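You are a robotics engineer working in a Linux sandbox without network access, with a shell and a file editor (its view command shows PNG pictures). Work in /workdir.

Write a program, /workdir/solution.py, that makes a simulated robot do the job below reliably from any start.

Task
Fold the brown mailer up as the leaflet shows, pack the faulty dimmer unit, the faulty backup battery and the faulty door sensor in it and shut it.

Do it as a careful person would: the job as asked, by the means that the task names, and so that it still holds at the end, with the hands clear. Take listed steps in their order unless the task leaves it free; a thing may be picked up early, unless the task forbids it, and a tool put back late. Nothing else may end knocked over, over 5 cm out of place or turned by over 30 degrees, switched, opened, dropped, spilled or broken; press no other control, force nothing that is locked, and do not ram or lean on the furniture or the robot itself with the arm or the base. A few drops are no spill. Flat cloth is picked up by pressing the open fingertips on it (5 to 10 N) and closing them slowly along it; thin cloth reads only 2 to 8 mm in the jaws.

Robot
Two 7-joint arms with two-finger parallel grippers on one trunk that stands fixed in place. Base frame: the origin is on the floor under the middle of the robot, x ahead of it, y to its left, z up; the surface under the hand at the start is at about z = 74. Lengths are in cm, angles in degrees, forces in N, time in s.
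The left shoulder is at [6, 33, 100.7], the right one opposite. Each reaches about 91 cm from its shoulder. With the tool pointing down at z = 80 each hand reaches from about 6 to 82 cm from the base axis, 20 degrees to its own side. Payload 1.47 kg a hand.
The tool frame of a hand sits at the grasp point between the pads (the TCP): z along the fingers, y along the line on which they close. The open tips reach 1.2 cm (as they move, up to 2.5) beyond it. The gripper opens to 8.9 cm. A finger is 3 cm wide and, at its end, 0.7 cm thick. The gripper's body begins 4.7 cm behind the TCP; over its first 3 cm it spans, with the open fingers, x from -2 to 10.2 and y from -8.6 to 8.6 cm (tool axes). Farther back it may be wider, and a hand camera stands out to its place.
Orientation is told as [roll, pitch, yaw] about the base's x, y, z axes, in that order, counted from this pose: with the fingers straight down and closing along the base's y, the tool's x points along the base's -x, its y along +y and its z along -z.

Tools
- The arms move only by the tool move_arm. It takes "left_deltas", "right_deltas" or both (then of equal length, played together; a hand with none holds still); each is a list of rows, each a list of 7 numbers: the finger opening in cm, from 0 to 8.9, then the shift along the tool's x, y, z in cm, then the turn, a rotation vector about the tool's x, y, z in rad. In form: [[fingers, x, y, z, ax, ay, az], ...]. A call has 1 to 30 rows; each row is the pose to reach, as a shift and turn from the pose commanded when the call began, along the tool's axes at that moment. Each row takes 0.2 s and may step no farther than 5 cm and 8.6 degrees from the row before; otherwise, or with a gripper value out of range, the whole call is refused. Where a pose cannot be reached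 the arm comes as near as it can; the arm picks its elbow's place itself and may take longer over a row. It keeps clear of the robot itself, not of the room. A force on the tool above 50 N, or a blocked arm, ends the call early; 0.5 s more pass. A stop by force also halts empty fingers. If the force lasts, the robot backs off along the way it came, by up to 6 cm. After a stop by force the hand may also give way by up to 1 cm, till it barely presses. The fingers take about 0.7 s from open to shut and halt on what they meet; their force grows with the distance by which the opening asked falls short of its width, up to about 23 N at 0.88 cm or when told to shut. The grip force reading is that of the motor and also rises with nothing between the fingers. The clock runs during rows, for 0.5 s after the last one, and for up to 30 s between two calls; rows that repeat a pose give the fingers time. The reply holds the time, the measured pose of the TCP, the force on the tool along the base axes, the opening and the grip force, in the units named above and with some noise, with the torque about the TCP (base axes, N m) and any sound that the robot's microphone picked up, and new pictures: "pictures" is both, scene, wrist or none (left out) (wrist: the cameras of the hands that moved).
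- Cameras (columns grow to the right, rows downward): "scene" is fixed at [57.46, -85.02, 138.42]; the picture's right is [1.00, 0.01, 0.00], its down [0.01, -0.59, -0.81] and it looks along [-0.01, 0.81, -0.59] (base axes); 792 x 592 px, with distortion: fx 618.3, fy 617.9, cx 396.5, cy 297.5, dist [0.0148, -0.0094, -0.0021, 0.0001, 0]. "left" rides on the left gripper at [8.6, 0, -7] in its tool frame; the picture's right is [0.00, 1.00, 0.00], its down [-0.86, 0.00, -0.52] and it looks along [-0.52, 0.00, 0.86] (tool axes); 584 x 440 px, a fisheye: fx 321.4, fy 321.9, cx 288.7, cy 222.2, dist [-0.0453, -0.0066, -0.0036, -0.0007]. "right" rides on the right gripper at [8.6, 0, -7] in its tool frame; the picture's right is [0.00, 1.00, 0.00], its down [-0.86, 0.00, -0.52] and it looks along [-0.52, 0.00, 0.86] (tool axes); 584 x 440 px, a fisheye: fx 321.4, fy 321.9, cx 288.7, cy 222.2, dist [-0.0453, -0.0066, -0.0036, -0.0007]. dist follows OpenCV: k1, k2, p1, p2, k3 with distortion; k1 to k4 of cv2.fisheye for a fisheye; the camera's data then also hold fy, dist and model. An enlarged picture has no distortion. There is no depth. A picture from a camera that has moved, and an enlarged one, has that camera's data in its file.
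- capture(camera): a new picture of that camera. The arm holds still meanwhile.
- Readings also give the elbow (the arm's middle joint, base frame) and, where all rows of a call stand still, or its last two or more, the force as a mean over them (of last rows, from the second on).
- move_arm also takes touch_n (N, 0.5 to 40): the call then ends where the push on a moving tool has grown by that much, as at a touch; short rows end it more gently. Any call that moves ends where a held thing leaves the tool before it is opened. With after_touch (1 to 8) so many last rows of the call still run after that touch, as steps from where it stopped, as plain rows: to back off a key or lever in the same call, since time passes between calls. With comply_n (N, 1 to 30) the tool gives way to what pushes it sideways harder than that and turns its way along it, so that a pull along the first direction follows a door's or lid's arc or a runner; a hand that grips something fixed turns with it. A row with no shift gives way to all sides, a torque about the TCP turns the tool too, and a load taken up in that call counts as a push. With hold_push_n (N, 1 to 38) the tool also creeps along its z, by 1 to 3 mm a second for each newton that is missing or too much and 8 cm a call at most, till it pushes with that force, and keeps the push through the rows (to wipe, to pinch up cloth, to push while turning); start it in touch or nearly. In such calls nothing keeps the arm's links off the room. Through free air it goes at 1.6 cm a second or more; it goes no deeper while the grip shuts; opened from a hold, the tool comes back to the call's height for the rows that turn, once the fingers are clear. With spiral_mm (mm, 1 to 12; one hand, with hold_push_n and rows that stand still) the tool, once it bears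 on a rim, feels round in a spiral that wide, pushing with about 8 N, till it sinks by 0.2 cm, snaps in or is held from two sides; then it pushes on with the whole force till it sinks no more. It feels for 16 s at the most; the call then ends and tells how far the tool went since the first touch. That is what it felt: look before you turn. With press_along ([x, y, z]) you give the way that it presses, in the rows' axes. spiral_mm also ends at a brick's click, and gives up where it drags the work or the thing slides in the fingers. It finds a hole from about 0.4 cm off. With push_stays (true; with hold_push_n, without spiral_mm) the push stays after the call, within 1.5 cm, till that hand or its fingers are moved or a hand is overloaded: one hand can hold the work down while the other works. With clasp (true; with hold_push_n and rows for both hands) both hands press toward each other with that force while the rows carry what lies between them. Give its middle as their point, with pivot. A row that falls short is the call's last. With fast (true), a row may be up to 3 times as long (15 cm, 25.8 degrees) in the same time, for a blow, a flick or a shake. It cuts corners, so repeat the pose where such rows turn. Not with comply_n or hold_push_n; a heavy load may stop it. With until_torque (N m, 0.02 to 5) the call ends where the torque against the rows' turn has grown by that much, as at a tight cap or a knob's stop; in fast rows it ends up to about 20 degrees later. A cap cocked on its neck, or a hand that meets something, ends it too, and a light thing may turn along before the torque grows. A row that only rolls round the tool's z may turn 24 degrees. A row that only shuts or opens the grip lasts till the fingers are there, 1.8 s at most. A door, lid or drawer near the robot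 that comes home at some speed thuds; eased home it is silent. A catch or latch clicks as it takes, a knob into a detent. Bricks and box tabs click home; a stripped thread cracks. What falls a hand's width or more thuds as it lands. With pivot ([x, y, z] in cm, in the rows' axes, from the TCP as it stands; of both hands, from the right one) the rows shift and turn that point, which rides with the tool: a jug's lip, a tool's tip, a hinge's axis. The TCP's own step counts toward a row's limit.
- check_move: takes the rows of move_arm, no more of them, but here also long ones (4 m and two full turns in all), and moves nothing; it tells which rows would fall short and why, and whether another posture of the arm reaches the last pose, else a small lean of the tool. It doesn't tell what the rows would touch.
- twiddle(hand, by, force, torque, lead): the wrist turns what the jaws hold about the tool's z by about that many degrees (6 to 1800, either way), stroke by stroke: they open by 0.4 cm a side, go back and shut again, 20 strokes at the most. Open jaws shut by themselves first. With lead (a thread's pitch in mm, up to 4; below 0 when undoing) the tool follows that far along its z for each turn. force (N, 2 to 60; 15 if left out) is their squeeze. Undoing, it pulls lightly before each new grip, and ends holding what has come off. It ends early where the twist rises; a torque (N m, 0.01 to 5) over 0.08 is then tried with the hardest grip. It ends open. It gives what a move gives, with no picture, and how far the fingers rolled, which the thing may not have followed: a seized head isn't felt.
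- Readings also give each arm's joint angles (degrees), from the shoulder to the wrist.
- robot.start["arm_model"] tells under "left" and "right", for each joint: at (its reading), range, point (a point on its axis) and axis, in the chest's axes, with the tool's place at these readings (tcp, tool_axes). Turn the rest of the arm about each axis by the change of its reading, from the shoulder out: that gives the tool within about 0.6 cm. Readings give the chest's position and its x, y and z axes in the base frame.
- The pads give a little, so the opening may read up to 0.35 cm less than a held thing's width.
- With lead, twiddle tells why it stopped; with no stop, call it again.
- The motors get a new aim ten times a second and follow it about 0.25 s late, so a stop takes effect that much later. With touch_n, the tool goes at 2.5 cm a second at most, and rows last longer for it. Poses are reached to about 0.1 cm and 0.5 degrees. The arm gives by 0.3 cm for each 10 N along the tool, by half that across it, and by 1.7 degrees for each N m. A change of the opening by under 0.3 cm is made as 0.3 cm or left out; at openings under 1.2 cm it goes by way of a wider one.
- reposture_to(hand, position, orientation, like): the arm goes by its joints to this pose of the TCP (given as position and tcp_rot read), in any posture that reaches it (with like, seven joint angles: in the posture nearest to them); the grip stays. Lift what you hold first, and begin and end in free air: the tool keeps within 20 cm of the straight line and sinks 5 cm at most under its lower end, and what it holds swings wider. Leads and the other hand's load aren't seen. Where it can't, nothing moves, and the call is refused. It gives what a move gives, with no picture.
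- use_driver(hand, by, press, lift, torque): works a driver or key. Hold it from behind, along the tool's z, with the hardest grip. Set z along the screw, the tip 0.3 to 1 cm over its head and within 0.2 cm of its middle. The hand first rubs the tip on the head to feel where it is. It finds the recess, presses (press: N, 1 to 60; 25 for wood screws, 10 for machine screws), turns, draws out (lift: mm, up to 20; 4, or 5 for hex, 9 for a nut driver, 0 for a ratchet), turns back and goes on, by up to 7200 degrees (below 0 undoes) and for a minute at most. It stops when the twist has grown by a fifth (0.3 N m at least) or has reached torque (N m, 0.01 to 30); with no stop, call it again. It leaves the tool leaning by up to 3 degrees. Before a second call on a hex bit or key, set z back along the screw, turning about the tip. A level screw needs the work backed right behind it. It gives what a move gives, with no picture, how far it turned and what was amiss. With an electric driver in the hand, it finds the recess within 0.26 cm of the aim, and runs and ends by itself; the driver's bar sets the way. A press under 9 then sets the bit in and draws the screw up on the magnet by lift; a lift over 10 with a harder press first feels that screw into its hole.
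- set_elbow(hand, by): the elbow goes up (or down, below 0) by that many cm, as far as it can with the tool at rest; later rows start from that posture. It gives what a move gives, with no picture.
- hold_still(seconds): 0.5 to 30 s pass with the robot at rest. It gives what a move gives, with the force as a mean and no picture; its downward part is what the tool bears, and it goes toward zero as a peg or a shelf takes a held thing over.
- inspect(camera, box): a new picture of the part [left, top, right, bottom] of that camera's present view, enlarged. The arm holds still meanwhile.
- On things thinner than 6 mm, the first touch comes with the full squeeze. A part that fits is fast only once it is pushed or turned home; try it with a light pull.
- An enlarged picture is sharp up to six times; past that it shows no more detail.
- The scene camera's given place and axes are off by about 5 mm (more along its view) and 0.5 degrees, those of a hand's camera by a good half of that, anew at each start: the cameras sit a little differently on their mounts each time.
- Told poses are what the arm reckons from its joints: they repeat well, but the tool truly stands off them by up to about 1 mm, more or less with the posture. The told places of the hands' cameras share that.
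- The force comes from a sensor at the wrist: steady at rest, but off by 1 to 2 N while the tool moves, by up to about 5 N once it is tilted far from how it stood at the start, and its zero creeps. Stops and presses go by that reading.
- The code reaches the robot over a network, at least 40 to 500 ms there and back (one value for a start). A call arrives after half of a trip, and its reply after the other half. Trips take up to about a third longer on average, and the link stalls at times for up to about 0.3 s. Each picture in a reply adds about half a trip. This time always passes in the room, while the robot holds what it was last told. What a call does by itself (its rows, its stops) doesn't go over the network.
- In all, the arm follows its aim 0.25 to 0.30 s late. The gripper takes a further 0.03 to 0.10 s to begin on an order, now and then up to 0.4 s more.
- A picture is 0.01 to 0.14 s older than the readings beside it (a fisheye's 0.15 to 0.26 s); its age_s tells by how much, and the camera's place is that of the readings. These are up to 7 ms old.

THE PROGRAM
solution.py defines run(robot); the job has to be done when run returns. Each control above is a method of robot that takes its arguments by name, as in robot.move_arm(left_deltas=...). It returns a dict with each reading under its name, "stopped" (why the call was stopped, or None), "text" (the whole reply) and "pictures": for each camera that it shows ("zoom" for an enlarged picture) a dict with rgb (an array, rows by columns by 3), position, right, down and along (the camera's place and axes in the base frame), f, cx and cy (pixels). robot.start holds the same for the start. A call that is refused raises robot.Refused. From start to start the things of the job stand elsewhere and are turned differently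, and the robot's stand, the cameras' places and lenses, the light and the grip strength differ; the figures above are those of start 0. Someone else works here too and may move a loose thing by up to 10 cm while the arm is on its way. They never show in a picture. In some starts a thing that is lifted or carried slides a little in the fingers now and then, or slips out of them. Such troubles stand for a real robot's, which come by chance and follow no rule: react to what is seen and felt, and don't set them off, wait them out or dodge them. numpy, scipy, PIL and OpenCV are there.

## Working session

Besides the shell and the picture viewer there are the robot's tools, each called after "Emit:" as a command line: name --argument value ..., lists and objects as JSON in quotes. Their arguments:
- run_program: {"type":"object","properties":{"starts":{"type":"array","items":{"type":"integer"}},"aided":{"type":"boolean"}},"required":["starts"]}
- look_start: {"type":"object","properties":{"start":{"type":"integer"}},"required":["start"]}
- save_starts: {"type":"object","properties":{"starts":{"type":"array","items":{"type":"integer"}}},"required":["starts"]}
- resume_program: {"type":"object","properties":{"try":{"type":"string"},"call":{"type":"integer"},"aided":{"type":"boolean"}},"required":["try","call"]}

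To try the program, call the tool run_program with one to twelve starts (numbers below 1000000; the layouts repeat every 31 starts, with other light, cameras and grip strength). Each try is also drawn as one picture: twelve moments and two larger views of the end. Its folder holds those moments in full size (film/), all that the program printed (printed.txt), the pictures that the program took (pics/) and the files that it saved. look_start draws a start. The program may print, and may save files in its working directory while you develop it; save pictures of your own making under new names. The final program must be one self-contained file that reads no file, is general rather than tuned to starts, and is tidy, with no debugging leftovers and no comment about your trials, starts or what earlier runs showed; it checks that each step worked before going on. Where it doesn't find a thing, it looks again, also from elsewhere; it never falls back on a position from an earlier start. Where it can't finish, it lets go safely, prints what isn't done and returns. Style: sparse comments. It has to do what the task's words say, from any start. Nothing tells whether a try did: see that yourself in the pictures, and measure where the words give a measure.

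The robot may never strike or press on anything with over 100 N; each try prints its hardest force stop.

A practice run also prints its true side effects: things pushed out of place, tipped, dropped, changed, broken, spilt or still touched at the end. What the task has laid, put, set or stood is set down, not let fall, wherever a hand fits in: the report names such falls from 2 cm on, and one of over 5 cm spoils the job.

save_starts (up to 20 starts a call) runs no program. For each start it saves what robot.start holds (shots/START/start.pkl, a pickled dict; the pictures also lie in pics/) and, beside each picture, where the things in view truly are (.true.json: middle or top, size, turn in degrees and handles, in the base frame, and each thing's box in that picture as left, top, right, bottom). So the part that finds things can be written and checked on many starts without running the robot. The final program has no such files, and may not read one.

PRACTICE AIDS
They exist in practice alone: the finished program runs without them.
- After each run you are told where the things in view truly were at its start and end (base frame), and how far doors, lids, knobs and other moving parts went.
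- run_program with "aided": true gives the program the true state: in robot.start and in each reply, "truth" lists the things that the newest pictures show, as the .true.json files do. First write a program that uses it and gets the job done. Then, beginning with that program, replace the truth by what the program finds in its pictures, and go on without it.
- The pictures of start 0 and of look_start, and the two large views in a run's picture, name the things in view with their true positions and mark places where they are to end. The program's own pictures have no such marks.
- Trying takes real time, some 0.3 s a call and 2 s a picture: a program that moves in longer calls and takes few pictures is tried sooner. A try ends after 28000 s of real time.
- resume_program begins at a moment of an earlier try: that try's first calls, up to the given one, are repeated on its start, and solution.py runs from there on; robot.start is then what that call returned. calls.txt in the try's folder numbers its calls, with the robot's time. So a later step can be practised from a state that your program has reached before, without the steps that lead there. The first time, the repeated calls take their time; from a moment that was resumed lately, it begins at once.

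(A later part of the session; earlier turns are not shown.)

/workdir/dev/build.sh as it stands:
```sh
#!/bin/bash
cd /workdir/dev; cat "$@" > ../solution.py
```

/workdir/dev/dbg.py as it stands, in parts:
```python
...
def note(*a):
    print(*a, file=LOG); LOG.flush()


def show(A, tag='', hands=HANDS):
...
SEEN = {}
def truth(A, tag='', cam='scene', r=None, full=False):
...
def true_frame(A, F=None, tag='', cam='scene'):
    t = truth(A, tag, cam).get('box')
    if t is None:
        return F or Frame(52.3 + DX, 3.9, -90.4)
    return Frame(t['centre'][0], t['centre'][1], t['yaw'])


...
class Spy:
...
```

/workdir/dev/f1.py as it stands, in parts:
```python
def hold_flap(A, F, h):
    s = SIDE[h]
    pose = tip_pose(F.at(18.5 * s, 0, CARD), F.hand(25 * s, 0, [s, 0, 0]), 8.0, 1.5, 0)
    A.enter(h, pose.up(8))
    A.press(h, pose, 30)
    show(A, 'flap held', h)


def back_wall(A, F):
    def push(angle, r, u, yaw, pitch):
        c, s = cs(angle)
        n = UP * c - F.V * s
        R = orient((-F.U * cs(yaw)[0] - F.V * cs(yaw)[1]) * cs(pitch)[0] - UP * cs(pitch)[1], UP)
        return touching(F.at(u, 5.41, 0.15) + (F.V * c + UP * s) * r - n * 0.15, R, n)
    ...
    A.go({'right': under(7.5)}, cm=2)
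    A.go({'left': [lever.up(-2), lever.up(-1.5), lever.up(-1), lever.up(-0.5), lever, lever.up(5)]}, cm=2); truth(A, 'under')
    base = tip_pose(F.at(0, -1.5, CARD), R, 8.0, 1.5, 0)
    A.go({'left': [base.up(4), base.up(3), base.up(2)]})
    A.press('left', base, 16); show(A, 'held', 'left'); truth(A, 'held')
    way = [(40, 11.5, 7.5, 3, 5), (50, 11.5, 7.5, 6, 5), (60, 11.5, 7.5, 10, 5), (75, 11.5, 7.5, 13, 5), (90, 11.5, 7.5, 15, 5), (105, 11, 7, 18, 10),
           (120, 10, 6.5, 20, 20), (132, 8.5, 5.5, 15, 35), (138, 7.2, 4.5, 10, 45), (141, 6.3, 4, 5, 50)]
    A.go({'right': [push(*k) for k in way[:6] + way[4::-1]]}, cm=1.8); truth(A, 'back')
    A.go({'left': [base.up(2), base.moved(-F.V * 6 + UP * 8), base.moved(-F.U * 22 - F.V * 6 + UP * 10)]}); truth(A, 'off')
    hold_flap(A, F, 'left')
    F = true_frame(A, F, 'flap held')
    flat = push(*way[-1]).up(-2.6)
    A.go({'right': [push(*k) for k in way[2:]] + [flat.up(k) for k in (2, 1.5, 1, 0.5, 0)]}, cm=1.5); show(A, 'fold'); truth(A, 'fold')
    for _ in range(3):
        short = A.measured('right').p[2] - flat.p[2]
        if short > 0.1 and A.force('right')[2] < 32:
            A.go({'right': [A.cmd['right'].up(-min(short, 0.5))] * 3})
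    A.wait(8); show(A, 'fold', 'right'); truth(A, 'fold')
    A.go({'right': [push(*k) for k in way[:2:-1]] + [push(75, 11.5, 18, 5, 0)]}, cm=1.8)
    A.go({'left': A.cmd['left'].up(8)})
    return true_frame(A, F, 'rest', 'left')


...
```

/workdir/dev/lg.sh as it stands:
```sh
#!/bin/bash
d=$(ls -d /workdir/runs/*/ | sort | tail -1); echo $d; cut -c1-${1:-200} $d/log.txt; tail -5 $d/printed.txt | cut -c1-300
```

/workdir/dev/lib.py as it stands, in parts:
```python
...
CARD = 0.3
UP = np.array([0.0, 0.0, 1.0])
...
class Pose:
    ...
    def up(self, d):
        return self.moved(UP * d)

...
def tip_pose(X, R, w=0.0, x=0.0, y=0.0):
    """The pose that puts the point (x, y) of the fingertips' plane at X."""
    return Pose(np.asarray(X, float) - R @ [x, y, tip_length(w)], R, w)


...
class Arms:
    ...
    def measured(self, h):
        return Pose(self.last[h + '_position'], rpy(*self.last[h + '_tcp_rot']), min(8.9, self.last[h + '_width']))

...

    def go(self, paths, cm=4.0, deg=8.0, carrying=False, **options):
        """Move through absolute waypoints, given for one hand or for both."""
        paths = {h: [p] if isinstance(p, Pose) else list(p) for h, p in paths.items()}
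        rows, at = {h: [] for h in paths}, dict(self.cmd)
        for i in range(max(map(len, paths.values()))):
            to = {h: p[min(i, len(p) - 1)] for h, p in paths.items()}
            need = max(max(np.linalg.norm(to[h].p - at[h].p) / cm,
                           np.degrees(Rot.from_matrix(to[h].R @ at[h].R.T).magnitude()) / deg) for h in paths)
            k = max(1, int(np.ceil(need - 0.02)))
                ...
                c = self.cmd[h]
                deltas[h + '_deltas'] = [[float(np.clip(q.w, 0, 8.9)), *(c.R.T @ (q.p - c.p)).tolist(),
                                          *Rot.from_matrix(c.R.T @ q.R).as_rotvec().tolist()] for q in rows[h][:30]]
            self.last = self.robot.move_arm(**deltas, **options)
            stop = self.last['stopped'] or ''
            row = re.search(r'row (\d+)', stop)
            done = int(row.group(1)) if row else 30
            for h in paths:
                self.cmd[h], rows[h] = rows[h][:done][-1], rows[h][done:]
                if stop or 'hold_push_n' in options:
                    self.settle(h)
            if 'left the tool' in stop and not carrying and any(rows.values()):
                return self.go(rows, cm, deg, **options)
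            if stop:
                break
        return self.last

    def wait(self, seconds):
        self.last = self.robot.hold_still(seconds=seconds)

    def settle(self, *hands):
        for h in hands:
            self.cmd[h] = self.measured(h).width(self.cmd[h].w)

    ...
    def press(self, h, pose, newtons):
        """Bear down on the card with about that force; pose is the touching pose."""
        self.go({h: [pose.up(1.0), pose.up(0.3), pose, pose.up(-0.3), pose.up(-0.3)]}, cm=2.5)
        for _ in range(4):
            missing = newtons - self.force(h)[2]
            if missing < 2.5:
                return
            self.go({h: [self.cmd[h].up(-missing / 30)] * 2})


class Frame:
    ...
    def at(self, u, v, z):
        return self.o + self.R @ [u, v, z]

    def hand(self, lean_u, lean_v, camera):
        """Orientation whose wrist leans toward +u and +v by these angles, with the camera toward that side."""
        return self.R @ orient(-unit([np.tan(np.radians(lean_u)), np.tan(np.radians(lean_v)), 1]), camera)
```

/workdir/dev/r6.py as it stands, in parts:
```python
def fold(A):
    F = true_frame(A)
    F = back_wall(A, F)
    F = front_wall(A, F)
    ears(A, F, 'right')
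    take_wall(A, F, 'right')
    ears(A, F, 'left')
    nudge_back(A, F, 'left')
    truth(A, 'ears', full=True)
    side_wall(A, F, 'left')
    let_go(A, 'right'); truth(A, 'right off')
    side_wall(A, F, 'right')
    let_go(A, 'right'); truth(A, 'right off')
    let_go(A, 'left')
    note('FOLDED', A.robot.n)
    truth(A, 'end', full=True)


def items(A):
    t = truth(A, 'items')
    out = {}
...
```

```bash
cd /workdir; cat > dev/r3.py <<'EOF'


def run(robot):
    A = Arms(Spy(robot))
    A.cmd['left'].w = 8; A.cmd['right'].w = 0
    F = true_frame(A)
    s, h = -1, 'left'
    for w, mode in ((8.0, 0), (8.9, 0), (8.0, 1), (8.9, 1), (8.0, 2)):
        pose = tip_pose(F.at(18.5 * s, 0, CARD), F.hand(25 * s, 0, [s, 0, 0]), w, 1.5, 0)
        note('---', w, mode)
        A.go({h: [pose.up(3), pose.up(3), pose.up(1), pose.up(0.3), pose]}, cm=2.5); show(A, 'at', h)
        if mode == 0:
            for k in range(4):
                A.go({h: [A.cmd[h].up(-0.35)] * 2}); show(A, 'more', h)
        elif mode == 1:
            A.go({h: [pose] * 10}, hold_push_n=30, push_stays=True, press_along=(pose.R.T @ -UP).tolist()); show(A, 'push', h)
            A.wait(2); show(A, 'stay', h)
        else:
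            A.go({h: [pose.up(-0.15 * k) for k in range(1, 9)]}); show(A, 'more', h)
        truth(A, 'held')
        note((A.measured(h).p - pose.p).round(2))
        A.go({h: [A.cmd[h].up(k) for k in (0.4, 0.8, 1.2, 2, 4)]}); show(A, 'off', h)
        F = true_frame(A)
EOF
dev/build.sh lib.py dbg.py f1.py r3.py
```

```text
(no output)
```

Emit:
resume_program --try "032_start261" --call 28 --aided true

```text
start 261: the program ran to its end; ended at 89 s after 34 calls; force stops 0; side effects: returns box right dust is still touched; picture: runs/033_start261/film.png
truly, at the start (base frame, cm): brown mailer middle [52.3, 3.9, 74.1], turned -90.0 degrees; faulty dimmer unit middle [59.7, 32.6, 74.9], turned -98.0 degrees; brown mailer inside top [52.7, 3.9, 74.3], turned -90.0 degrees; faulty backup battery middle [68.5, 33.3, 74.8], turned 136.0 degrees; faulty door sensor middle [63.1, -23.9, 74.8], turned -87.0 degrees; brown mailer left inner wall middle [52.4, 24.3, 74.1], turned to 0.0 degrees (shut 90.0, open 0.0); brown mailer left wall top middle [52.4, 20.4, 74.1], turned to 0.0 degrees (shut 90.0, open 0.0); brown mailer right front ear middle [43.3, -6.9, 74.1], turned to -0.0 degrees (shut 90.0, open 0.0); brown mailer right inner wall middle [52.2, -16.5, 74.1], turned to 0.0 degrees (shut 90.0, open 0.0); brown mailer right wall top middle [52.2, -12.6, 74.1], turned to 0.0 degrees (shut 90.0, open 0.0); brown mailer left outer wall middle [52.4, 16.4, 74.1], turned to -0.0 degrees (shut 90.0, open 0.0); brown mailer left back ear middle [61.3, 14.7, 74.1], turned to 0.0 degrees (shut 90.0, open 0.0); brown mailer right outer wall middle [52.2, -8.6, 74.1], turned to -0.0 degrees (shut 90.0, open 0.0); brown mailer left lid wing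 middle [70.3, 14.2, 74.1], turned to 0.0 degrees (shut 90.0, open 0.0); brown mailer left front ear middle [43.5, 14.8, 74.1], turned to -0.0 degrees (shut 90.0, open 0.0); brown mailer front wall middle [43.3, 3.9, 74.1], turned to -0.0 degrees (shut 90.0, open 0.0)
truly, at the end (base frame, cm): brown mailer middle [51.1, 4.6, 74.2], turned -91.0 degrees; faulty dimmer unit middle [59.7, 32.6, 74.9], turned -98.0 degrees; brown mailer inside top [51.5, 4.6, 74.3], turned -91.0 degrees; faulty backup battery middle [68.5, 33.3, 74.8], turned 136.0 degrees; faulty door sensor middle [63.1, -23.9, 74.8], turned -87.0 degrees; brown mailer right lid wing middle [65.9, -6.1, 82.1], turned to 1.4 degrees (shut 90.0, open 0.0); brown mailer left wall top middle [51.5, 21.1, 74.2], turned to -1.2 degrees (shut 90.0, open 0.0); brown mailer left inner wall middle [51.5, 25.0, 74.2], turned to 1.1 degrees (shut 90.0, open 0.0); brown mailer left outer wall middle [51.4, 17.1, 74.2], turned to 0.1 degrees (shut 90.0, open 0.0); brown mailer right back ear middle [59.0, -6.5, 76.4], turned to -0.0 degrees (shut 90.0, open 0.0); brown mailer lid middle [66.2, 4.3, 82.1], turned to 0.8 degrees (shut 90.0, open 0.0); brown mailer left back ear middle [59.5, 15.3, 76.4], turned to -0.0 degrees (shut 90.0, open 0.0); brown mailer left front ear middle [42.4, 15.7, 74.3], turned to 1.3 degrees (shut 90.0, open 0.0); brown mailer tuck flap middle [72.8, 4.1, 87.5], turned to -0.0 degrees (shut 90.0, open 0.0); brown mailer back wall middle [59.4, 4.4, 76.5], turned to 38.9 degrees (shut 90.0, open 0.0); brown mailer left lid wing middle [66.4, 14.7, 82.1], turned to -0.0 degrees (shut 90.0, open 0.0)
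truly, parts that move: brown mailer left inner wall turns from 90 (shut) to 0 (open) degrees: 0 at the start, 0 to 1.4 on the way, 1.1 at the end; brown mailer left wall top turns from 90 (shut) to 0 (open) degrees: 0 at the start, -1.2 to 0 on the way, -1.2 at the end; brown mailer right front ear turns from 90 (shut) to 0 (open) degrees: -0 at the start, -0 to -0 on the way, 0 at the end; brown mailer right inner wall turns from 90 (shut) to 0 (open) degrees: 0 at the start, 0 to 0 on the way, 0 at the end; brown mailer right wall top turns from 90 (shut) to 0 (open) degrees: 0 at the start, 0 to 0 on the way, 0 at the end; brown mailer left outer wall turns from 90 (shut) to 0 (open) degrees: -0 at the start, -0.3 to 0.6 on the way, 0.1 at the end; brown mailer left back ear turns from 90 (shut) to 0 (open) degrees: 0 at the start, 0 to 0 on the way, -0 at the end; brown mailer right outer wall turns from 90 (shut) to 0 (open) degrees: -0 at the start, -0.4 to -0 on the way, 0 at the end
```

```bash
cd /workdir; dev/lg.sh 120
```

```text
/workdir/runs/033_start261/
   T  box [51.2, 4.5, 74.2] -91 Bw=39 LFe=1 RlidW=1
--- 8.0 0
[2] at t=51.8 | L w8.00
[3] more t=52.8 | L e0.3 0d F-0,-0,4 w8.09
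[4] more t=53.8 | L e0.6 0d F-2,-0,11 w8.21
[5] more t=54.9 | L e0.9 0d F-4,-2,17 w8.41
[6] more t=55.9 | L e1.1 0d F-6,-1,22 w8.53
   T held box [51.2, 4.5, 74.2] -91 
[ 0.22 -0.18 -0.3 ]
     # 8 move_arm stopped in row 5 (left hand): the held thing left the tool; the commanded pose is now the measured one
[8] off t=57.6 | L w8.00 STOP stopped in row 5 (left hand): the held thing left the tool; the commanded pose is now the 
   T  box [51.1, 4.5, 74.2] -91 
--- 8.9 0
[10] at t=59.4 | L w8.87
[11] more t=60.4 | L e0.3 0d F-3,0,6 w8.93
[12] more t=61.4 | L e0.6 0d F-5,0,12 w8.93
[13] more t=62.4 | L e0.9 0d F-7,0,21 w8.93
[14] more t=63.5 | L e1.3 0d F-9,0,28 w8.96
   T held box [51.1, 4.5, 74.2] -91 
[ 0.15 -0.02 -0.13]
[16] off t=65.2 | L w8.87
   T  box [51.1, 4.5, 74.2] -91 
--- 8.0 1
[18] at t=66.9 | L w8.00
[19] push t=69.5 | L F-8,-1,30 w8.84
[20] stay t=72.1 | L F-8,-1,30 w8.84
   T held box [51.1, 4.6, 74.2] -91 
[ 0.24 -0.14 -0.47]
     # 22 move_arm stopped in row 5 (left hand): the held thing left the tool; the commanded pose is now the measured on
[22] off t=73.9 | L w8.00 STOP stopped in row 5 (left hand): the held thing left the tool; the commanded pose is now the
   T  box [51.1, 4.6, 74.2] -91 
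--- 8.9 1
[24] at t=75.7 | L w8.87
[25] push t=78.3 | L F-9,0,30 w8.96
[26] stay t=80.9 | L F-9,0,30 w8.96
   T held box [51.1, 4.6, 74.2] -91 
[ 0.2  -0.02 -0.15]
[28] off t=82.6 | L e1.5 0d w8.87
   T  box [51.1, 4.6, 74.2] -91 
--- 8.0 2
[30] at t=84.4 | L e0.3 0d F-6,-1,24 w8.61
[31] more t=86.6 | L e0.7 1d F-12,-2,44 w9.08
   T held box [51.1, 4.6, 74.2] -91 Liw=1 Lwt=-1
[ 0.04 -0.23 -0.59]
     # 33 move_arm stopped in row 5 (left hand): the held thing left the tool; the commanded pose is now the measured on
[33] off t=88.4 | L w7.89 STOP stopped in row 5 (left hand): the held thing left the tool; the commanded pose is now the
   T  box [51.1, 4.6, 74.2] -91 
```

```bash
cd /workdir; python3 - <<'EOF'
import re
p='dev/lib.py'; s=open(p).read()
s=s.replace("""                self.cmd[h], rows[h] = rows[h][:done][-1], rows[h][done:]
                if stop or 'hold_push_n' in options:
                    self.settle(h)
            if 'left the tool' in stop and not carrying and any(rows.values()):
                return self.go(rows, cm, deg, **options)
""","""                self.cmd[h], rows[h] = rows[h][:done][-1], rows[h][done - bool(stop):]
                if stop or 'hold_push_n' in options:
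                    self.settle(h)
            if 'left the tool' in stop and not carrying and again:
                return self.go(rows, cm, deg, again=again - 1, **options)
""")
s=s.replace("carrying=False, **options):","carrying=False, again=3, **options):")
s=s.replace("for _ in range(4):\n            missing","for _ in range(6):\n            missing")
open(p,'w').write(s)
p='dev/f1.py'; s=open(p).read()
s=s.replace("8.0, 1.5, 0)","8.9, 1.5, 0)")
open(p,'w').write(s)
EOF
dev/build.sh lib.py dbg.py f1.py f2.py r6.py
```

```text
(no output)
```

Emit:
run_program --starts '[261]' --aided true

```text
start 261: the program crashed; ended at 405 s after 206 calls; force stops 2, the hardest at 58 N; side effects: returns box on the floor; picture: runs/034_start261/film.png
truly, at the start (base frame, cm): brown mailer middle [52.3, 3.9, 74.1], turned -90.0 degrees; faulty dimmer unit middle [59.7, 32.6, 74.9], turned -98.0 degrees; brown mailer inside top [52.7, 3.9, 74.3], turned -90.0 degrees; faulty backup battery middle [68.5, 33.3, 74.8], turned 136.0 degrees; faulty door sensor middle [63.1, -23.9, 74.8], turned -87.0 degrees; brown mailer left inner wall middle [52.4, 24.3, 74.1], turned to 0.0 degrees (shut 90.0, open 0.0); brown mailer left wall top middle [52.4, 20.4, 74.1], turned to 0.0 degrees (shut 90.0, open 0.0); brown mailer right front ear middle [43.3, -6.9, 74.1], turned to -0.0 degrees (shut 90.0, open 0.0); brown mailer right inner wall middle [52.2, -16.5, 74.1], turned to 0.0 degrees (shut 90.0, open 0.0); brown mailer right wall top middle [52.2, -12.6, 74.1], turned to 0.0 degrees (shut 90.0, open 0.0); brown mailer left outer wall middle [52.4, 16.4, 74.1], turned to -0.0 degrees (shut 90.0, open 0.0); brown mailer left back ear middle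 [61.3, 14.7, 74.1], turned to 0.0 degrees (shut 90.0, open 0.0); brown mailer right outer wall middle [52.2, -8.6, 74.1], turned to -0.0 degrees (shut 90.0, open 0.0); brown mailer left lid wing middle [70.3, 14.2, 74.1], turned to 0.0 degrees (shut 90.0, open 0.0); brown mailer left front ear middle [43.5, 14.8, 74.1], turned to -0.0 degrees (shut 90.0, open 0.0); brown mailer front wall middle [43.3, 3.9, 74.1], turned to -0.0 degrees (shut 90.0, open 0.0)
truly, at the end (base frame, cm): brown mailer middle [13.5, 55.2, 5.0], turned 66.0 degrees; faulty dimmer unit middle [58.1, 33.1, 74.9], turned -97.0 degrees; brown mailer inside top [13.2, 55.3, 4.7], turned 66.0 degrees; faulty backup battery middle [47.3, 7.5, 74.8], turned -14.0 degrees; faulty door sensor middle [56.7, -10.4, 74.8], turned -95.0 degrees
truly, parts that move: brown mailer left inner wall turns from 90 (shut) to 0 (open) degrees: 0 at the start, 0 to 118.9 on the way, 92.1 at the end; brown mailer left wall top turns from 90 (shut) to 0 (open) degrees: 0 at the start, -0.8 to 69.6 on the way, 45.6 at the end; brown mailer right front ear turns from 90 (shut) to 0 (open) degrees: -0 at the start, -0 to 157.7 on the way, 71.7 at the end; brown mailer right inner wall turns from 90 (shut) to 0 (open) degrees: 0 at the start, 0 to 120 on the way, 70.8 at the end; brown mailer right wall top turns from 90 (shut) to 0 (open) degrees: 0 at the start, 0 to 62.8 on the way, 33.6 at the end; brown mailer left outer wall turns from 90 (shut) to 0 (open) degrees: -0 at the start, -0.4 to 90.4 on the way, 86.5 at the end; brown mailer left back ear turns from 90 (shut) to 0 (open) degrees: 0 at the start, -1 to 145.3 on the way, 87.3 at the end; brown mailer right outer wall turns from 90 (shut) to 0 (open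) degrees: -0 at the start, -0.4 to 90.3 on the way, 46.5 at the end
Traceback (most recent call last):
  File "solution.py", line 574, in run
    finish(A)
    ~~~~~~^^^
  File "solution.py", line 558, in finish
    wing(A, F, 'left')
    ~~~~^^^^^^^^^^^^^^
  File "solution.py", line 480, in wing
    A.enter(h, start.back(8))
    ~~~~~~~^^^^^^^^^^^^^^^^^^
  File "solution.py", line 155, in enter
    self.posture(h, Pose(side, pose.R, pose.w))
    ~~~~~~~~~~~~^^^^^^^^^^^^^^^^^^^^^^^^^^^^^^^
  File "solution.py", line 146, in posture
    self.last = self.robot.reposture_to(hand=h, position=pose.p.tolist(), orientation=angles.tolist(), like=np.array(like).tolist())
                ~~~~~~~~~~~~~~~~~~~~~~~^^^^^^^^^^^^^^^^^^^^^^^^^^^^^^^^^^^^^^^^^^^^^^^^^^^^^^^^^^^^^^^^^^^^^^^^^^^^^^^^^^^^^^^^^^^^^
  File "solution.py", line 259, in call
    r = getattr(self.robot, k)(**kw)
Refused: it found no way there; nothing moved
```

```bash
cd /workdir; dev/lg.sh 130
```

```text
/workdir/runs/034_start261/
   T  box [52.3, 3.9, 74.1] -90 (Bw?) 
   T seesaw box [51.1, 3.9, 77.2] -90 tilt 26 Bw=-1 Fw=-4
   T under box [51.5, 3.9, 76.4] -91 tilt 15 Fw=-1 LFe=2 RlidW=1
[19] held t=31.4 | L e0.9 0d F1,3,15 w8.93
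   T held box [51.8, 3.9, 74.1] -90 Bw=30 Fw=1 RlidW=11 lid=5
   T back box [51.6, 4.0, 74.1] -90 Bw=41 RlidW=2 lid=1
   T off box [51.5, 4.2, 74.2] -91 
[30] flap held t=50.9 | L e1.2 1d F-10,0,28 w8.93
   T flap held box [51.2, 4.5, 74.2] -91 Bw=39
[32] fold t=56.5 | L e1.2 1d F-3,5,21 w9.05 | R w0.00
   T fold box [48.2, 5.1, 74.2] -102 Bw=122 LBe=-1
[34] fold t=65.1 | R w0.00
   T fold box [48.2, 5.1, 74.2] -102 
   T rest box [47.8, 4.9, 74.1] -102 Bw=65
   T in box [47.8, 4.9, 74.1] -102 (Bw?) 
[47] base held t=88.0 | R e1.0 0d F-6,-4,19 w0.00
   T held box [47.9, 5.0, 74.1] -102 
[52] swept t=100.1 | L w3.92 | R e1.1 1d F0,-0,16 w0.00
   T swept box [48.5, 5.0, 74.1] -105 Bw=63 Fw=82
[54] pinched t=102.1 | L e0.2 1d F2,-3,0 w0.35 | R e1.1 1d F1,0,16 w0.00
   T pinched box [48.2, 5.1, 74.1] -103 Fw=88
[56] free t=103.8 | L F-0,0,3 w0.32
   T free box [48.0, 5.4, 74.1] -102 Bw=62 Fw=90
[62] ear t=118.1 | R w0.00
   T ear box [48.0, 5.4, 74.1] -102 Bw=63 RBe=140
   T ear rest box [48.0, 5.4, 74.2] -102 Bw=56 RBe=72
[67] ear t=128.9 | R w0.00
   T ear box [47.9, 5.4, 74.1] -102 Bw=57 RFe=157
   T ear rest box [47.9, 5.3, 74.2] -102 RFe=90
[74] both on wall t=144.3 | L w0.32 | R w0.29
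[80] ear t=163.3 | L w0.00
   T ear box [48.1, 5.3, 74.2] -102 Bw=62 LBe=145
   T ear rest box [48.0, 5.3, 74.2] -102 (Bw?) LBe=76
[85] ear t=174.4 | L w0.00
   T ear box [48.0, 5.4, 74.2] -102 Bw=58 LFe=164
   T ear rest box [48.1, 5.4, 74.2] -102 LFe=94
   T before box [48.0, 5.3, 74.2] -102 lid=-0
[95] nudge t=188.2 | L w0.00
   T nudge box [48.0, 5.3, 74.2] -102 
   T after box [48.0, 5.3, 74.2] -102 
   T ears box [48.0, 5.3, 74.2] -102 Bw=58 Fw=89 LBe=76 LFe=94 RBe=72 RFe=90
   T up box [48.1, 5.5, 74.2] -102 (Bw?) LBe=89 Liw=5 Low=89 Lwt=6
   T 160 box [48.1, 5.5, 74.2] -102 LFe=89 Liw=87 Lwt=68
[115] inward t=220.5 | L e0.4 1d F2,9,7 w1.25 | R e0.3 0d F-2,-5,2 w0.29
   T inward box [48.0, 5.1, 74.1] -102 Bw=60 LBe=90 Liw=119 Low=90 Lwt=61
   T right off box [47.9, 5.0, 74.1] -102 
   T up box [47.8, 5.0, 74.2] -102 tilt 1 (Bw?) RBe=87 Riw=5 Row=86 Rwt=6
   T 160 box [47.8, 4.9, 74.1] -102 (Bw?) RBe=89 Riw=99 Row=89 Rwt=60
[135] inward t=256.6 | L F-1,3,6 w0.93 | R e0.4 2d F-1,-6,6 w1.16
   T inward box [47.8, 5.1, 74.2] -102 RBe=90 Riw=119 Row=90 Rwt=61
   T right off box [47.8, 4.9, 74.2] -102 RBe=80 Riw=70 Row=51 Rwt=34
FOLDED 140
   T end box [47.1, 7.7, 77.9] -104 tilt 24 (Bw?) Fw=66 LBe=88 LFe=88 Liw=96 Low=88 Lwt=46 RBe=80 RFe=89 Riw=71 Row=46 Rwt=34
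   T  box [47.1, 7.7, 77.9] -104 tilt 24 (Bw?) 
   T items box [43.5, 7.0, 78.3] -102 tilt 51 Bw=57 Fw=57 LFe=87 Liw=92 Low=86 RFe=72
{'dimmer': (59.8, 32.7, -99.0), 'battery': (68.5, 33.3, 136.0), 'sensor': (63.1, -23.9, -87.0)}
     # 148 reposture_to heard: thud
[151] taken t=284.6 | L w4.61
[152] over t=291.2 | L w4.61
[153] set t=292.8 | L w4.61
   T  box [13.5, 55.2, 5.0] 66 tilt 64 (Bw?) 
[160] taken t=306.6 | R w4.21
     # 161 move_arm stopped in row 8 (right hand): the held thing left the tool; the commanded pose is now the measured one
[161] over t=308.9 | R w0.00 STOP stopped in row 8 (right hand): the held thing left the tool; the commanded pose is now the measu
[163] set t=318.7 | R w0.00 STOP  row 13 (r
     # 164 move_arm right hand out of reach, approached as far as the arm can: row 5 (row 5: the arm would meet the other arm; sho
   T  box [13.5, 55.2, 5.0] 66 tilt 64 (Bw?) 
     # 166 move_arm right hand out of reach, approached as far as the arm can: row 6 (row 6: the arm is stretched; short by 3.9 cm
     # 168 move_arm right hand out of reach, approached as far as the arm can: row 12 (row 12: the arm is stretched; short by 3.7 
[170] taken t=332.3 | R e27.6 0d w0.00
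     # 171 move_arm right hand out of reach, approached as far as the arm can: row 3 (row 3: the arm is stretched; short by 1.8 cm
[171] over t=333.9 | R e64.0 147d w0.00
[172] set t=335.5 | R e63.8 147d w0.00
     # 173 move_arm right hand out of reach, approached as far as the arm can: row 4 (row 4: the arm is stretched; short by 1.1 cm
   T  box [13.5, 55.2, 5.0] 66 tilt 64 (Bw?) 
PACKED 175
     # 178 move_arm left hand out of reach, approached as far as the arm can: row 9 (row 9: the arm would meet the robot's body; s
     # 179 move_arm left hand out of reach, approached as far as the arm can: row 1 (row 1: the arm would meet the robot's body; s
[179] side held t=346.1 | L e17.9 0d w3.25
     # 180 move_arm right hand out of reach, approached as far as the arm can: row 1 (row 1: the arm is stretched; short by 4.8 cm
     # 182 move_arm right hand out of reach, approached as far as the arm can: row 8 (row 8: the arm would meet the robot's body; 
     # 183 move_arm right hand out of reach, approached as far as the arm can: row 1 (row 1: the arm would meet the robot's body; 
[183] tuck held t=354.6 | R e93.1 0d w5.08
   T tuck held box [13.5, 55.2, 5.0] 66 tilt 64 (Bw?) 
[185] tuck t=358.1 | L e17.9 0d w3.25 | R e93.0 0d w0.00
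   T tuck box [13.5, 55.2, 5.0] 66 tilt 64 (Bw?) 
   T tuck rest box [13.5, 55.2, 5.0] 66 tilt 64 (Bw?) 
     # 189 move_arm right hand out of reach, approached as far as the arm can: row 20 (row 20: the arm is stretched; short by 3.0 
     # 191 move_arm right hand out of reach, approached as far as the arm can: row 9 (row 9: the arm would meet the robot's body; 
     # 193 move_arm right hand out of reach, approached as far as the arm can: row 3 (row 3: the arm would meet the robot's body; 
   T wing 90 box [13.5, 55.2, 5.0] 66 tilt 64 (Bw?) 
     # 195 move_arm right hand out of reach, approached as far as the arm can: row 1 (row 1: the arm would meet the robot's body; 
[196] wing t=384.6 | L e17.9 0d w3.25 | R e89.0 0d w5.28
   T wing box [13.5, 55.2, 5.0] 66 tilt 64 (Bw?) 
   T wing rest box [13.5, 55.2, 5.0] 66 tilt 64 (Bw?) 
     # 200 move_arm right hand out of reach, approached as far as the arm can: row 25 (row 25: the arm is stretched; short by 4.2 
     # 202 move_arm right hand out of reach, approached as far as the arm can: row 19 (row 19: the arm would meet the other arm; s
     # 202 move_arm stops so far: 1, the hardest at 58 N
     # 202 move_arm stopped in row 20 (left hand): the force on the tool passed its limit at 58 N (the readings are from after the
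     # 203 move_arm right hand out of reach, approached as far as the arm can: row 3 (row 3: the arm would meet the other arm; sho
     # 203 move_arm stops so far: 2, the hardest at 58 N
     # 203 move_arm stopped in row 4 (left hand): the force on the tool passed its limit at 58 N (the readings are from after the 
[203] side held t=402.6 | R F-3,-7,4 w3.16 STOP stopped in row 4 (left hand): the force on the tool passed its limit at 58 N (the 
     # 204 move_arm stops so far: 2, the hardest at 58 N
     # 205 move_arm left hand out of reach, approached as far as the arm can: row 1 (row 1: the arm would meet the other arm; shor
     # 205 move_arm stops so far: 2, the hardest at 58 N
           ~~~~~~~~~~~~^^
Refused: it found no way there; nothing moved
```

```bash
cd /workdir; python3 - <<'EOF'
p='dev/f1.py'; s=open(p).read()
s=s.replace("""; truth(A, 'off')
    hold_flap""","""
    F = true_frame(A, F, 'off')
    hold_flap""")
s=s.replace("""    A.go({'right': [push(*k) for k in way[:2:-1]]""","""    assert SEEN['Bw'] > 150 or not LIVE(A)
    A.go({'right': [push(*k) for k in way[:2:-1]]""")
open(p,'w').write(s)
p='dev/dbg.py'; s=open(p).read()
s+='''

def LIVE(A):
    return 'Dry' not in globals()
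'''
open(p,'w').write(s)
p='dev/r6.py'; s=open(p).read()
s=s.replace("""    truth(A, 'end', full=True)


def items""","""    truth(A, 'end', full=True)
    assert SEEN['Row'] > 85 and SEEN['Low'] > 85 or not LIVE(A)


def items""")
open(p,'w').write(s)
EOF
dev/build.sh lib.py dbg.py f1.py f2.py r6.py
```

```text
(no output)
```

Emit:
run_program --starts '[261]' --aided true

```text
start 261: the program crashed; ended at 332 s after 179 calls; force stops 0; side effects: returns box on the floor; returns sensor on the floor; returns sensor was dropped, not set down; picture: runs/035_start261/film.png
truly, at the start (base frame, cm): brown mailer middle [52.3, 3.9, 74.1], turned -90.0 degrees; faulty dimmer unit middle [59.7, 32.6, 74.9], turned -98.0 degrees; brown mailer inside top [52.7, 3.9, 74.3], turned -90.0 degrees; faulty backup battery middle [68.5, 33.3, 74.8], turned 136.0 degrees; faulty door sensor middle [63.1, -23.9, 74.8], turned -87.0 degrees; brown mailer left inner wall middle [52.4, 24.3, 74.1], turned to 0.0 degrees (shut 90.0, open 0.0); brown mailer left wall top middle [52.4, 20.4, 74.1], turned to 0.0 degrees (shut 90.0, open 0.0); brown mailer right front ear middle [43.3, -6.9, 74.1], turned to -0.0 degrees (shut 90.0, open 0.0); brown mailer right inner wall middle [52.2, -16.5, 74.1], turned to 0.0 degrees (shut 90.0, open 0.0); brown mailer right wall top middle [52.2, -12.6, 74.1], turned to 0.0 degrees (shut 90.0, open 0.0); brown mailer left outer wall middle [52.4, 16.4, 74.1], turned to -0.0 degrees (shut 90.0, open 0.0); brown mailer left back ear middle [61.3, 14.7, 74.1], turned to 0.0 degrees (shut 90.0, open 0.0); brown mailer right outer wall middle [52.2, -8.6, 74.1], turned to -0.0 degrees (shut 90.0, open 0.0); brown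 mailer left lid wing middle [70.3, 14.2, 74.1], turned to 0.0 degrees (shut 90.0, open 0.0); brown mailer left front ear middle [43.5, 14.8, 74.1], turned to -0.0 degrees (shut 90.0, open 0.0); brown mailer front wall middle [43.3, 3.9, 74.1], turned to -0.0 degrees (shut 90.0, open 0.0)
truly, at the end (base frame, cm): brown mailer middle [46.4, 20.2, 8.2], turned -109.0 degrees; faulty dimmer unit middle [55.3, 33.5, 74.9], turned -127.0 degrees; brown mailer inside top [46.8, 20.2, 8.2], turned -109.0 degrees; faulty backup battery middle [52.9, 4.1, 74.8], turned -4.0 degrees; faulty door sensor middle [54.4, 17.2, 2.1], turned -1.0 degrees
truly, parts that move: brown mailer left inner wall turns from 90 (shut) to 0 (open) degrees: 0 at the start, 0 to 110.1 on the way, 99.4 at the end; brown mailer left wall top turns from 90 (shut) to 0 (open) degrees: 0 at the start, -1.1 to 98.2 on the way, 80 at the end; brown mailer right front ear turns from 90 (shut) to 0 (open) degrees: -0 at the start, -0 to 154 on the way, 89.5 at the end; brown mailer right inner wall turns from 90 (shut) to 0 (open) degrees: 0 at the start, -0.4 to 108.2 on the way, 98.9 at the end; brown mailer right wall top turns from 90 (shut) to 0 (open) degrees: 0 at the start, -0.3 to 98.1 on the way, 80.4 at the end; brown mailer left outer wall turns from 90 (shut) to 0 (open) degrees: -0 at the start, -0.3 to 90.3 on the way, 89.7 at the end; brown mailer left back ear turns from 90 (shut) to 0 (open) degrees: 0 at the start, -75.2 to 155.5 on the way, 89.5 at the end; brown mailer right outer wall turns from 90 (shut) to 0 (open) degrees: -0 at the start, -0.2 to 90.3 on the way, 89.7 at the end
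Traceback (most recent call last):
  File "solution.py", line 581, in run
    finish(A)
    ~~~~~~^^^
  File "solution.py", line 560, in finish
    hold_side(A, F, 'left')
    ~~~~~~~~~^^^^^^^^^^^^^^
  File "solution.py", line 461, in hold_side
    A.enter(h, wide.back(7))
    ~~~~~~~^^^^^^^^^^^^^^^^^
  File "solution.py", line 155, in enter
    self.posture(h, Pose(side, pose.R, pose.w))
    ~~~~~~~~~~~~^^^^^^^^^^^^^^^^^^^^^^^^^^^^^^^
  File "solution.py", line 146, in posture
    self.last = self.robot.reposture_to(hand=h, position=pose.p.tolist(), orientation=angles.tolist(), like=np.array(like).tolist())
                ~~~~~~~~~~~~~~~~~~~~~~~^^^^^^^^^^^^^^^^^^^^^^^^^^^^^^^^^^^^^^^^^^^^^^^^^^^^^^^^^^^^^^^^^^^^^^^^^^^^^^^^^^^^^^^^^^^^^
  File "solution.py", line 259, in call
    r = getattr(self.robot, k)(**kw)
Refused: it found no way there; nothing moved
```

```bash
cd /workdir; dev/lg.sh 120
```

```text
/workdir/runs/035_start261/
   T  box [52.3, 3.9, 74.1] -90 (Bw?) 
   T seesaw box [51.0, 3.9, 77.6] -90 tilt 29 Fw=-4
   T under box [51.6, 3.9, 76.4] -91 tilt 15 Fw=-1 LFe=2 RlidW=2
[18] held t=30.8 | L e0.8 1d F1,3,15 w8.93
   T held box [51.9, 3.8, 74.1] -90 Bw=30 Fw=1 RlidW=11 lid=4
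   T back box [51.6, 4.1, 74.1] -91 Bw=42 RlidW=2 lid=1
   T off box [51.4, 4.3, 74.2] -91 Bw=41
[30] flap held t=53.0 | L e1.4 1d F-9,0,29 w8.96
   T flap held box [51.2, 4.6, 74.2] -92 Bw=40
[32] fold t=58.6 | L e1.4 1d F-6,-0,27 w8.99 | R e1.7 1d F3,-0,21 w0.00
   T fold box [51.2, 4.6, 74.1] -92 Bw=142 LBe=-10 Liw=1 Lwt=-1 RBe=-10
[37] fold t=71.0 | R e1.5 1d F2,1,19 w0.00
   T fold box [51.2, 4.6, 74.1] -92 Bw=162 LBe=-75 RBe=-75
   T rest box [51.2, 4.6, 74.1] -92 (Bw?) LBe=-41 RBe=-41
   T in box [51.5, 5.4, 74.1] -89 (Bw?) 
[50] base held t=93.8 | R e1.0 0d F-8,-4,20 w0.00
   T held box [51.6, 5.4, 74.1] -89 Bw=96
[55] swept t=106.0 | L F-3,-1,0 w3.97 | R e1.2 1d F2,1,15 w0.00
   T swept box [52.3, 5.5, 74.1] -92 Fw=80
[57] pinched t=108.0 | L w0.43 | R e1.2 1d F2,1,15 w0.00
   T pinched box [51.6, 5.5, 74.1] -91 Bw=93 Fw=87
[59] free t=109.7 | L w0.29
   T free box [51.5, 5.8, 74.2] -89 Bw=91 Fw=90
[65] ear t=125.1 | R w0.00
   T ear box [51.5, 5.8, 74.2] -89 Bw=82 RBe=150
   T ear rest box [51.4, 5.8, 74.2] -89 RBe=86
[70] ear t=136.2 | R w0.00
   T ear box [51.4, 5.7, 74.2] -90 RFe=153
   T ear rest box [51.4, 5.8, 74.2] -89 RFe=88
[77] both on wall t=148.4 | L w0.32 | R w0.32
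[83] ear t=166.9 | L w0.00
   T ear box [51.7, 5.8, 74.2] -89 tilt 1 Bw=84 LBe=156
   T ear rest box [51.6, 5.8, 74.2] -89 tilt 1 (Bw?) LBe=89
[88] ear t=177.8 | L w0.00
   T ear box [51.5, 5.8, 74.2] -89 tilt 1 LFe=162
   T ear rest box [51.6, 5.8, 74.2] -89 tilt 1 LFe=93
   T before box [51.6, 5.8, 74.2] -89 tilt 1 
[98] nudge t=192.0 | L w0.00
   T nudge box [51.6, 5.8, 74.2] -89 tilt 1 Bw=88
   T after box [51.6, 5.8, 74.2] -89 tilt 1 
   T ears box [51.6, 5.8, 74.2] -89 tilt 1 Bw=88 Fw=89 LFe=93 RBe=86 RFe=88
   T up box [51.5, 5.9, 74.2] -89 Liw=5 Low=89 Lwt=5
   T 160 box [51.6, 5.9, 74.2] -89 LFe=90 Liw=53 Lwt=98
     # 118 move_arm heard: click, click
[118] inward t=224.2 | L e0.6 2d F-2,12,10 w1.19 | R e0.4 0d F0,-7,0 w0.29
   T inward box [51.7, 5.4, 74.1] -89 Liw=101 Low=90 Lwt=80
   T right off box [51.7, 5.2, 74.2] -89 
   T up box [51.7, 5.1, 74.2] -89 tilt 1 (Bw?) RFe=89 Riw=5 Row=87 Rwt=6
   T 160 box [51.7, 5.1, 74.1] -89 (Bw?) RBe=89 Riw=57 Row=89 Rwt=98
     # 138 move_arm heard: click, click
[138] inward t=257.0 | L e0.5 0d F-1,4,8 w0.93 | R e0.5 1d F-2,-10,10 w1.25
   T inward box [51.7, 5.3, 74.1] -89 Riw=100 Row=90 Rwt=80
   T right off box [51.7, 5.2, 74.1] -89 (Bw?) Riw=99
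FOLDED 143
   T end box [51.7, 5.2, 74.1] -89 (Bw?) LFe=90 Liw=100 Low=90 Lwt=80 RBe=90 RFe=90 Riw=99 Row=90 Rwt=80
   T  box [51.7, 5.2, 74.1] -89 (Bw?) 
   T items box [51.7, 5.2, 74.1] -89 Bw=89
{'dimmer': (60.6, 32.6, -89.0), 'battery': (68.5, 33.3, 136.0), 'sensor': (63.1, -23.9, -87.0)}
[154] taken t=283.2 | L e0.9 1d F-0,2,11 w4.84
[155] over t=289.4 | L e1.2 1d F-2,2,16 w4.76
[156] set t=290.6 | L F-1,1,6 w4.73 STOP  row 3 (le
     # 157 move_arm heard: thud
   T  box [46.1, 18.9, 8.3] -106 tilt 67 (Bw?) 
[163] taken t=304.6 | R w4.21
     # 164 move_arm right hand out of reach, approached as far as the arm can: row 16 (row 16: the arm would meet the ot
[164] over t=308.4 | R e6.9 0d w4.21
[165] set t=310.1 | R e6.9 0d w4.21
     # 166 move_arm right hand out of reach, approached as far as the arm can: row 5 (row 5: the arm would meet the othe
     # 166 move_arm heard: thud
   T  box [46.4, 20.2, 8.2] -109 tilt 67 (Bw?) 
[172] taken t=323.8 | L w0.00
     # 173 move_arm left hand out of reach, approached as far as the arm can: row 15 (row 15: the arm would meet the oth
[173] over t=327.4 | L e7.8 3d F7,19,-2 w0.00
[174] set t=328.7 | L F5,5,-5 w0.00 STOP  row 4 (le
     # 175 move_arm left hand out of reach, approached as far as the arm can: row 5 (row 5: the arm would meet the other
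   T  box [46.4, 20.2, 8.2] -109 tilt 67 (Bw?) 
PACKED 177
     # 178 move_arm left hand out of reach, approached as far as the arm can: row 1 (row 1: the arm would meet the other
           ~~~~~~~~~~~~^^
Refused: it found no way there; nothing moved
```

```bash
cd /workdir; sed -n 144,160p runs/035_start261/calls.txt | tr '\n' ';'; ls runs/035_start261/film; ls runs/035_start261/pics | tail -22 | tr '\n' ' '; cat dev/crop.py dev/mont.py
```

```text
144 262.9 s capture;145 263.1 s capture;146 265.5 s move_arm;147 270.8 s reposture_to;148 272.2 s move_arm;149 272.2 s capture;150 274.3 s move_arm;151 277.5 s reposture_to;152 280.1 s move_arm;153 281.4 s move_arm;154 283.2 s move_arm;155 289.4 s move_arm;156 290.6 s move_arm;157 293.8 s move_arm;158 293.9 s capture;159 295.4 s move_arm;160 299.6 s reposture_to;00_0s.png
01_24s.png
02_59s.png
03_88s.png
04_110s.png
05_136s.png
06_181s.png
07_228s.png
08_260s.png
09_272s.png
10_312s.png
11_332s.png
150_left.json 150_left.png 154_left.json 154_left.png 161_scene.json 161_scene.png 164_scene.json 164_scene.png 166_scene.json 166_scene.png 167_scene.json 167_scene.png 171_scene.json 171_scene.png 181_scene.json 181_scene.png 191_scene.json 191_scene.png 201_scene.json 201_scene.png 202_zoom.json 202_zoom.png import sys,glob
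from PIL import Image, ImageDraw
d=sorted(glob.glob('/workdir/runs/*/'))[-1] if sys.argv[1]=='last' else glob.glob('/workdir/runs/'+sys.argv[1]+'*/')[0]
box=tuple(map(int,sys.argv[2].split(','))); ns=sys.argv[3:]
k=min(3,1560/len(ns)/(box[2]-box[0])); w,h=int((box[2]-box[0])*k),int((box[3]-box[1])*k)
W=Image.new('RGB',(w*len(ns),h))
import os
fs=sorted(glob.glob(d+'pics/*_scene.png'))
for i,n in enumerate(ns):
    f=[x for x in fs if int(os.path.basename(x)[:3])>=int(n)][0]
    im=Image.open(f).convert('RGB').crop(box).resize((w,h),Image.LANCZOS).point(lambda v:min(255,int(v*1.35)))
    ImageDraw.Draw(im).text((4,4),os.path.basename(f),fill=(255,255,0)); W.paste(im,(w*i,0))
W.save('/workdir/v/a.png')
import sys,glob
from PIL import Image, ImageDraw
def mont(fs,out,cols=2,w=792):
    ims=[Image.open(f).convert('RGB') for f in fs]
    h=int(w*0.75); rows=(len(ims)+cols-1)//cols
    W=Image.new('RGB',(cols*w,rows*h))
    for i,(f,im) in enumerate(zip(fs,ims)):
        im=im.resize((w,int(im.height*w/im.width)),Image.LANCZOS); ImageDraw.Draw(im).text((4,4),f.split('/')[-1],fill=(255,255,0))
        W.paste(im,((i%cols)*w,(i//cols)*h))
    W.save(out)
if __name__=='__main__':
    cols=int(sys.argv[1]); w=int(sys.argv[2]); mont(sys.argv[3:],'/workdir/v/m.png',cols,w)
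```

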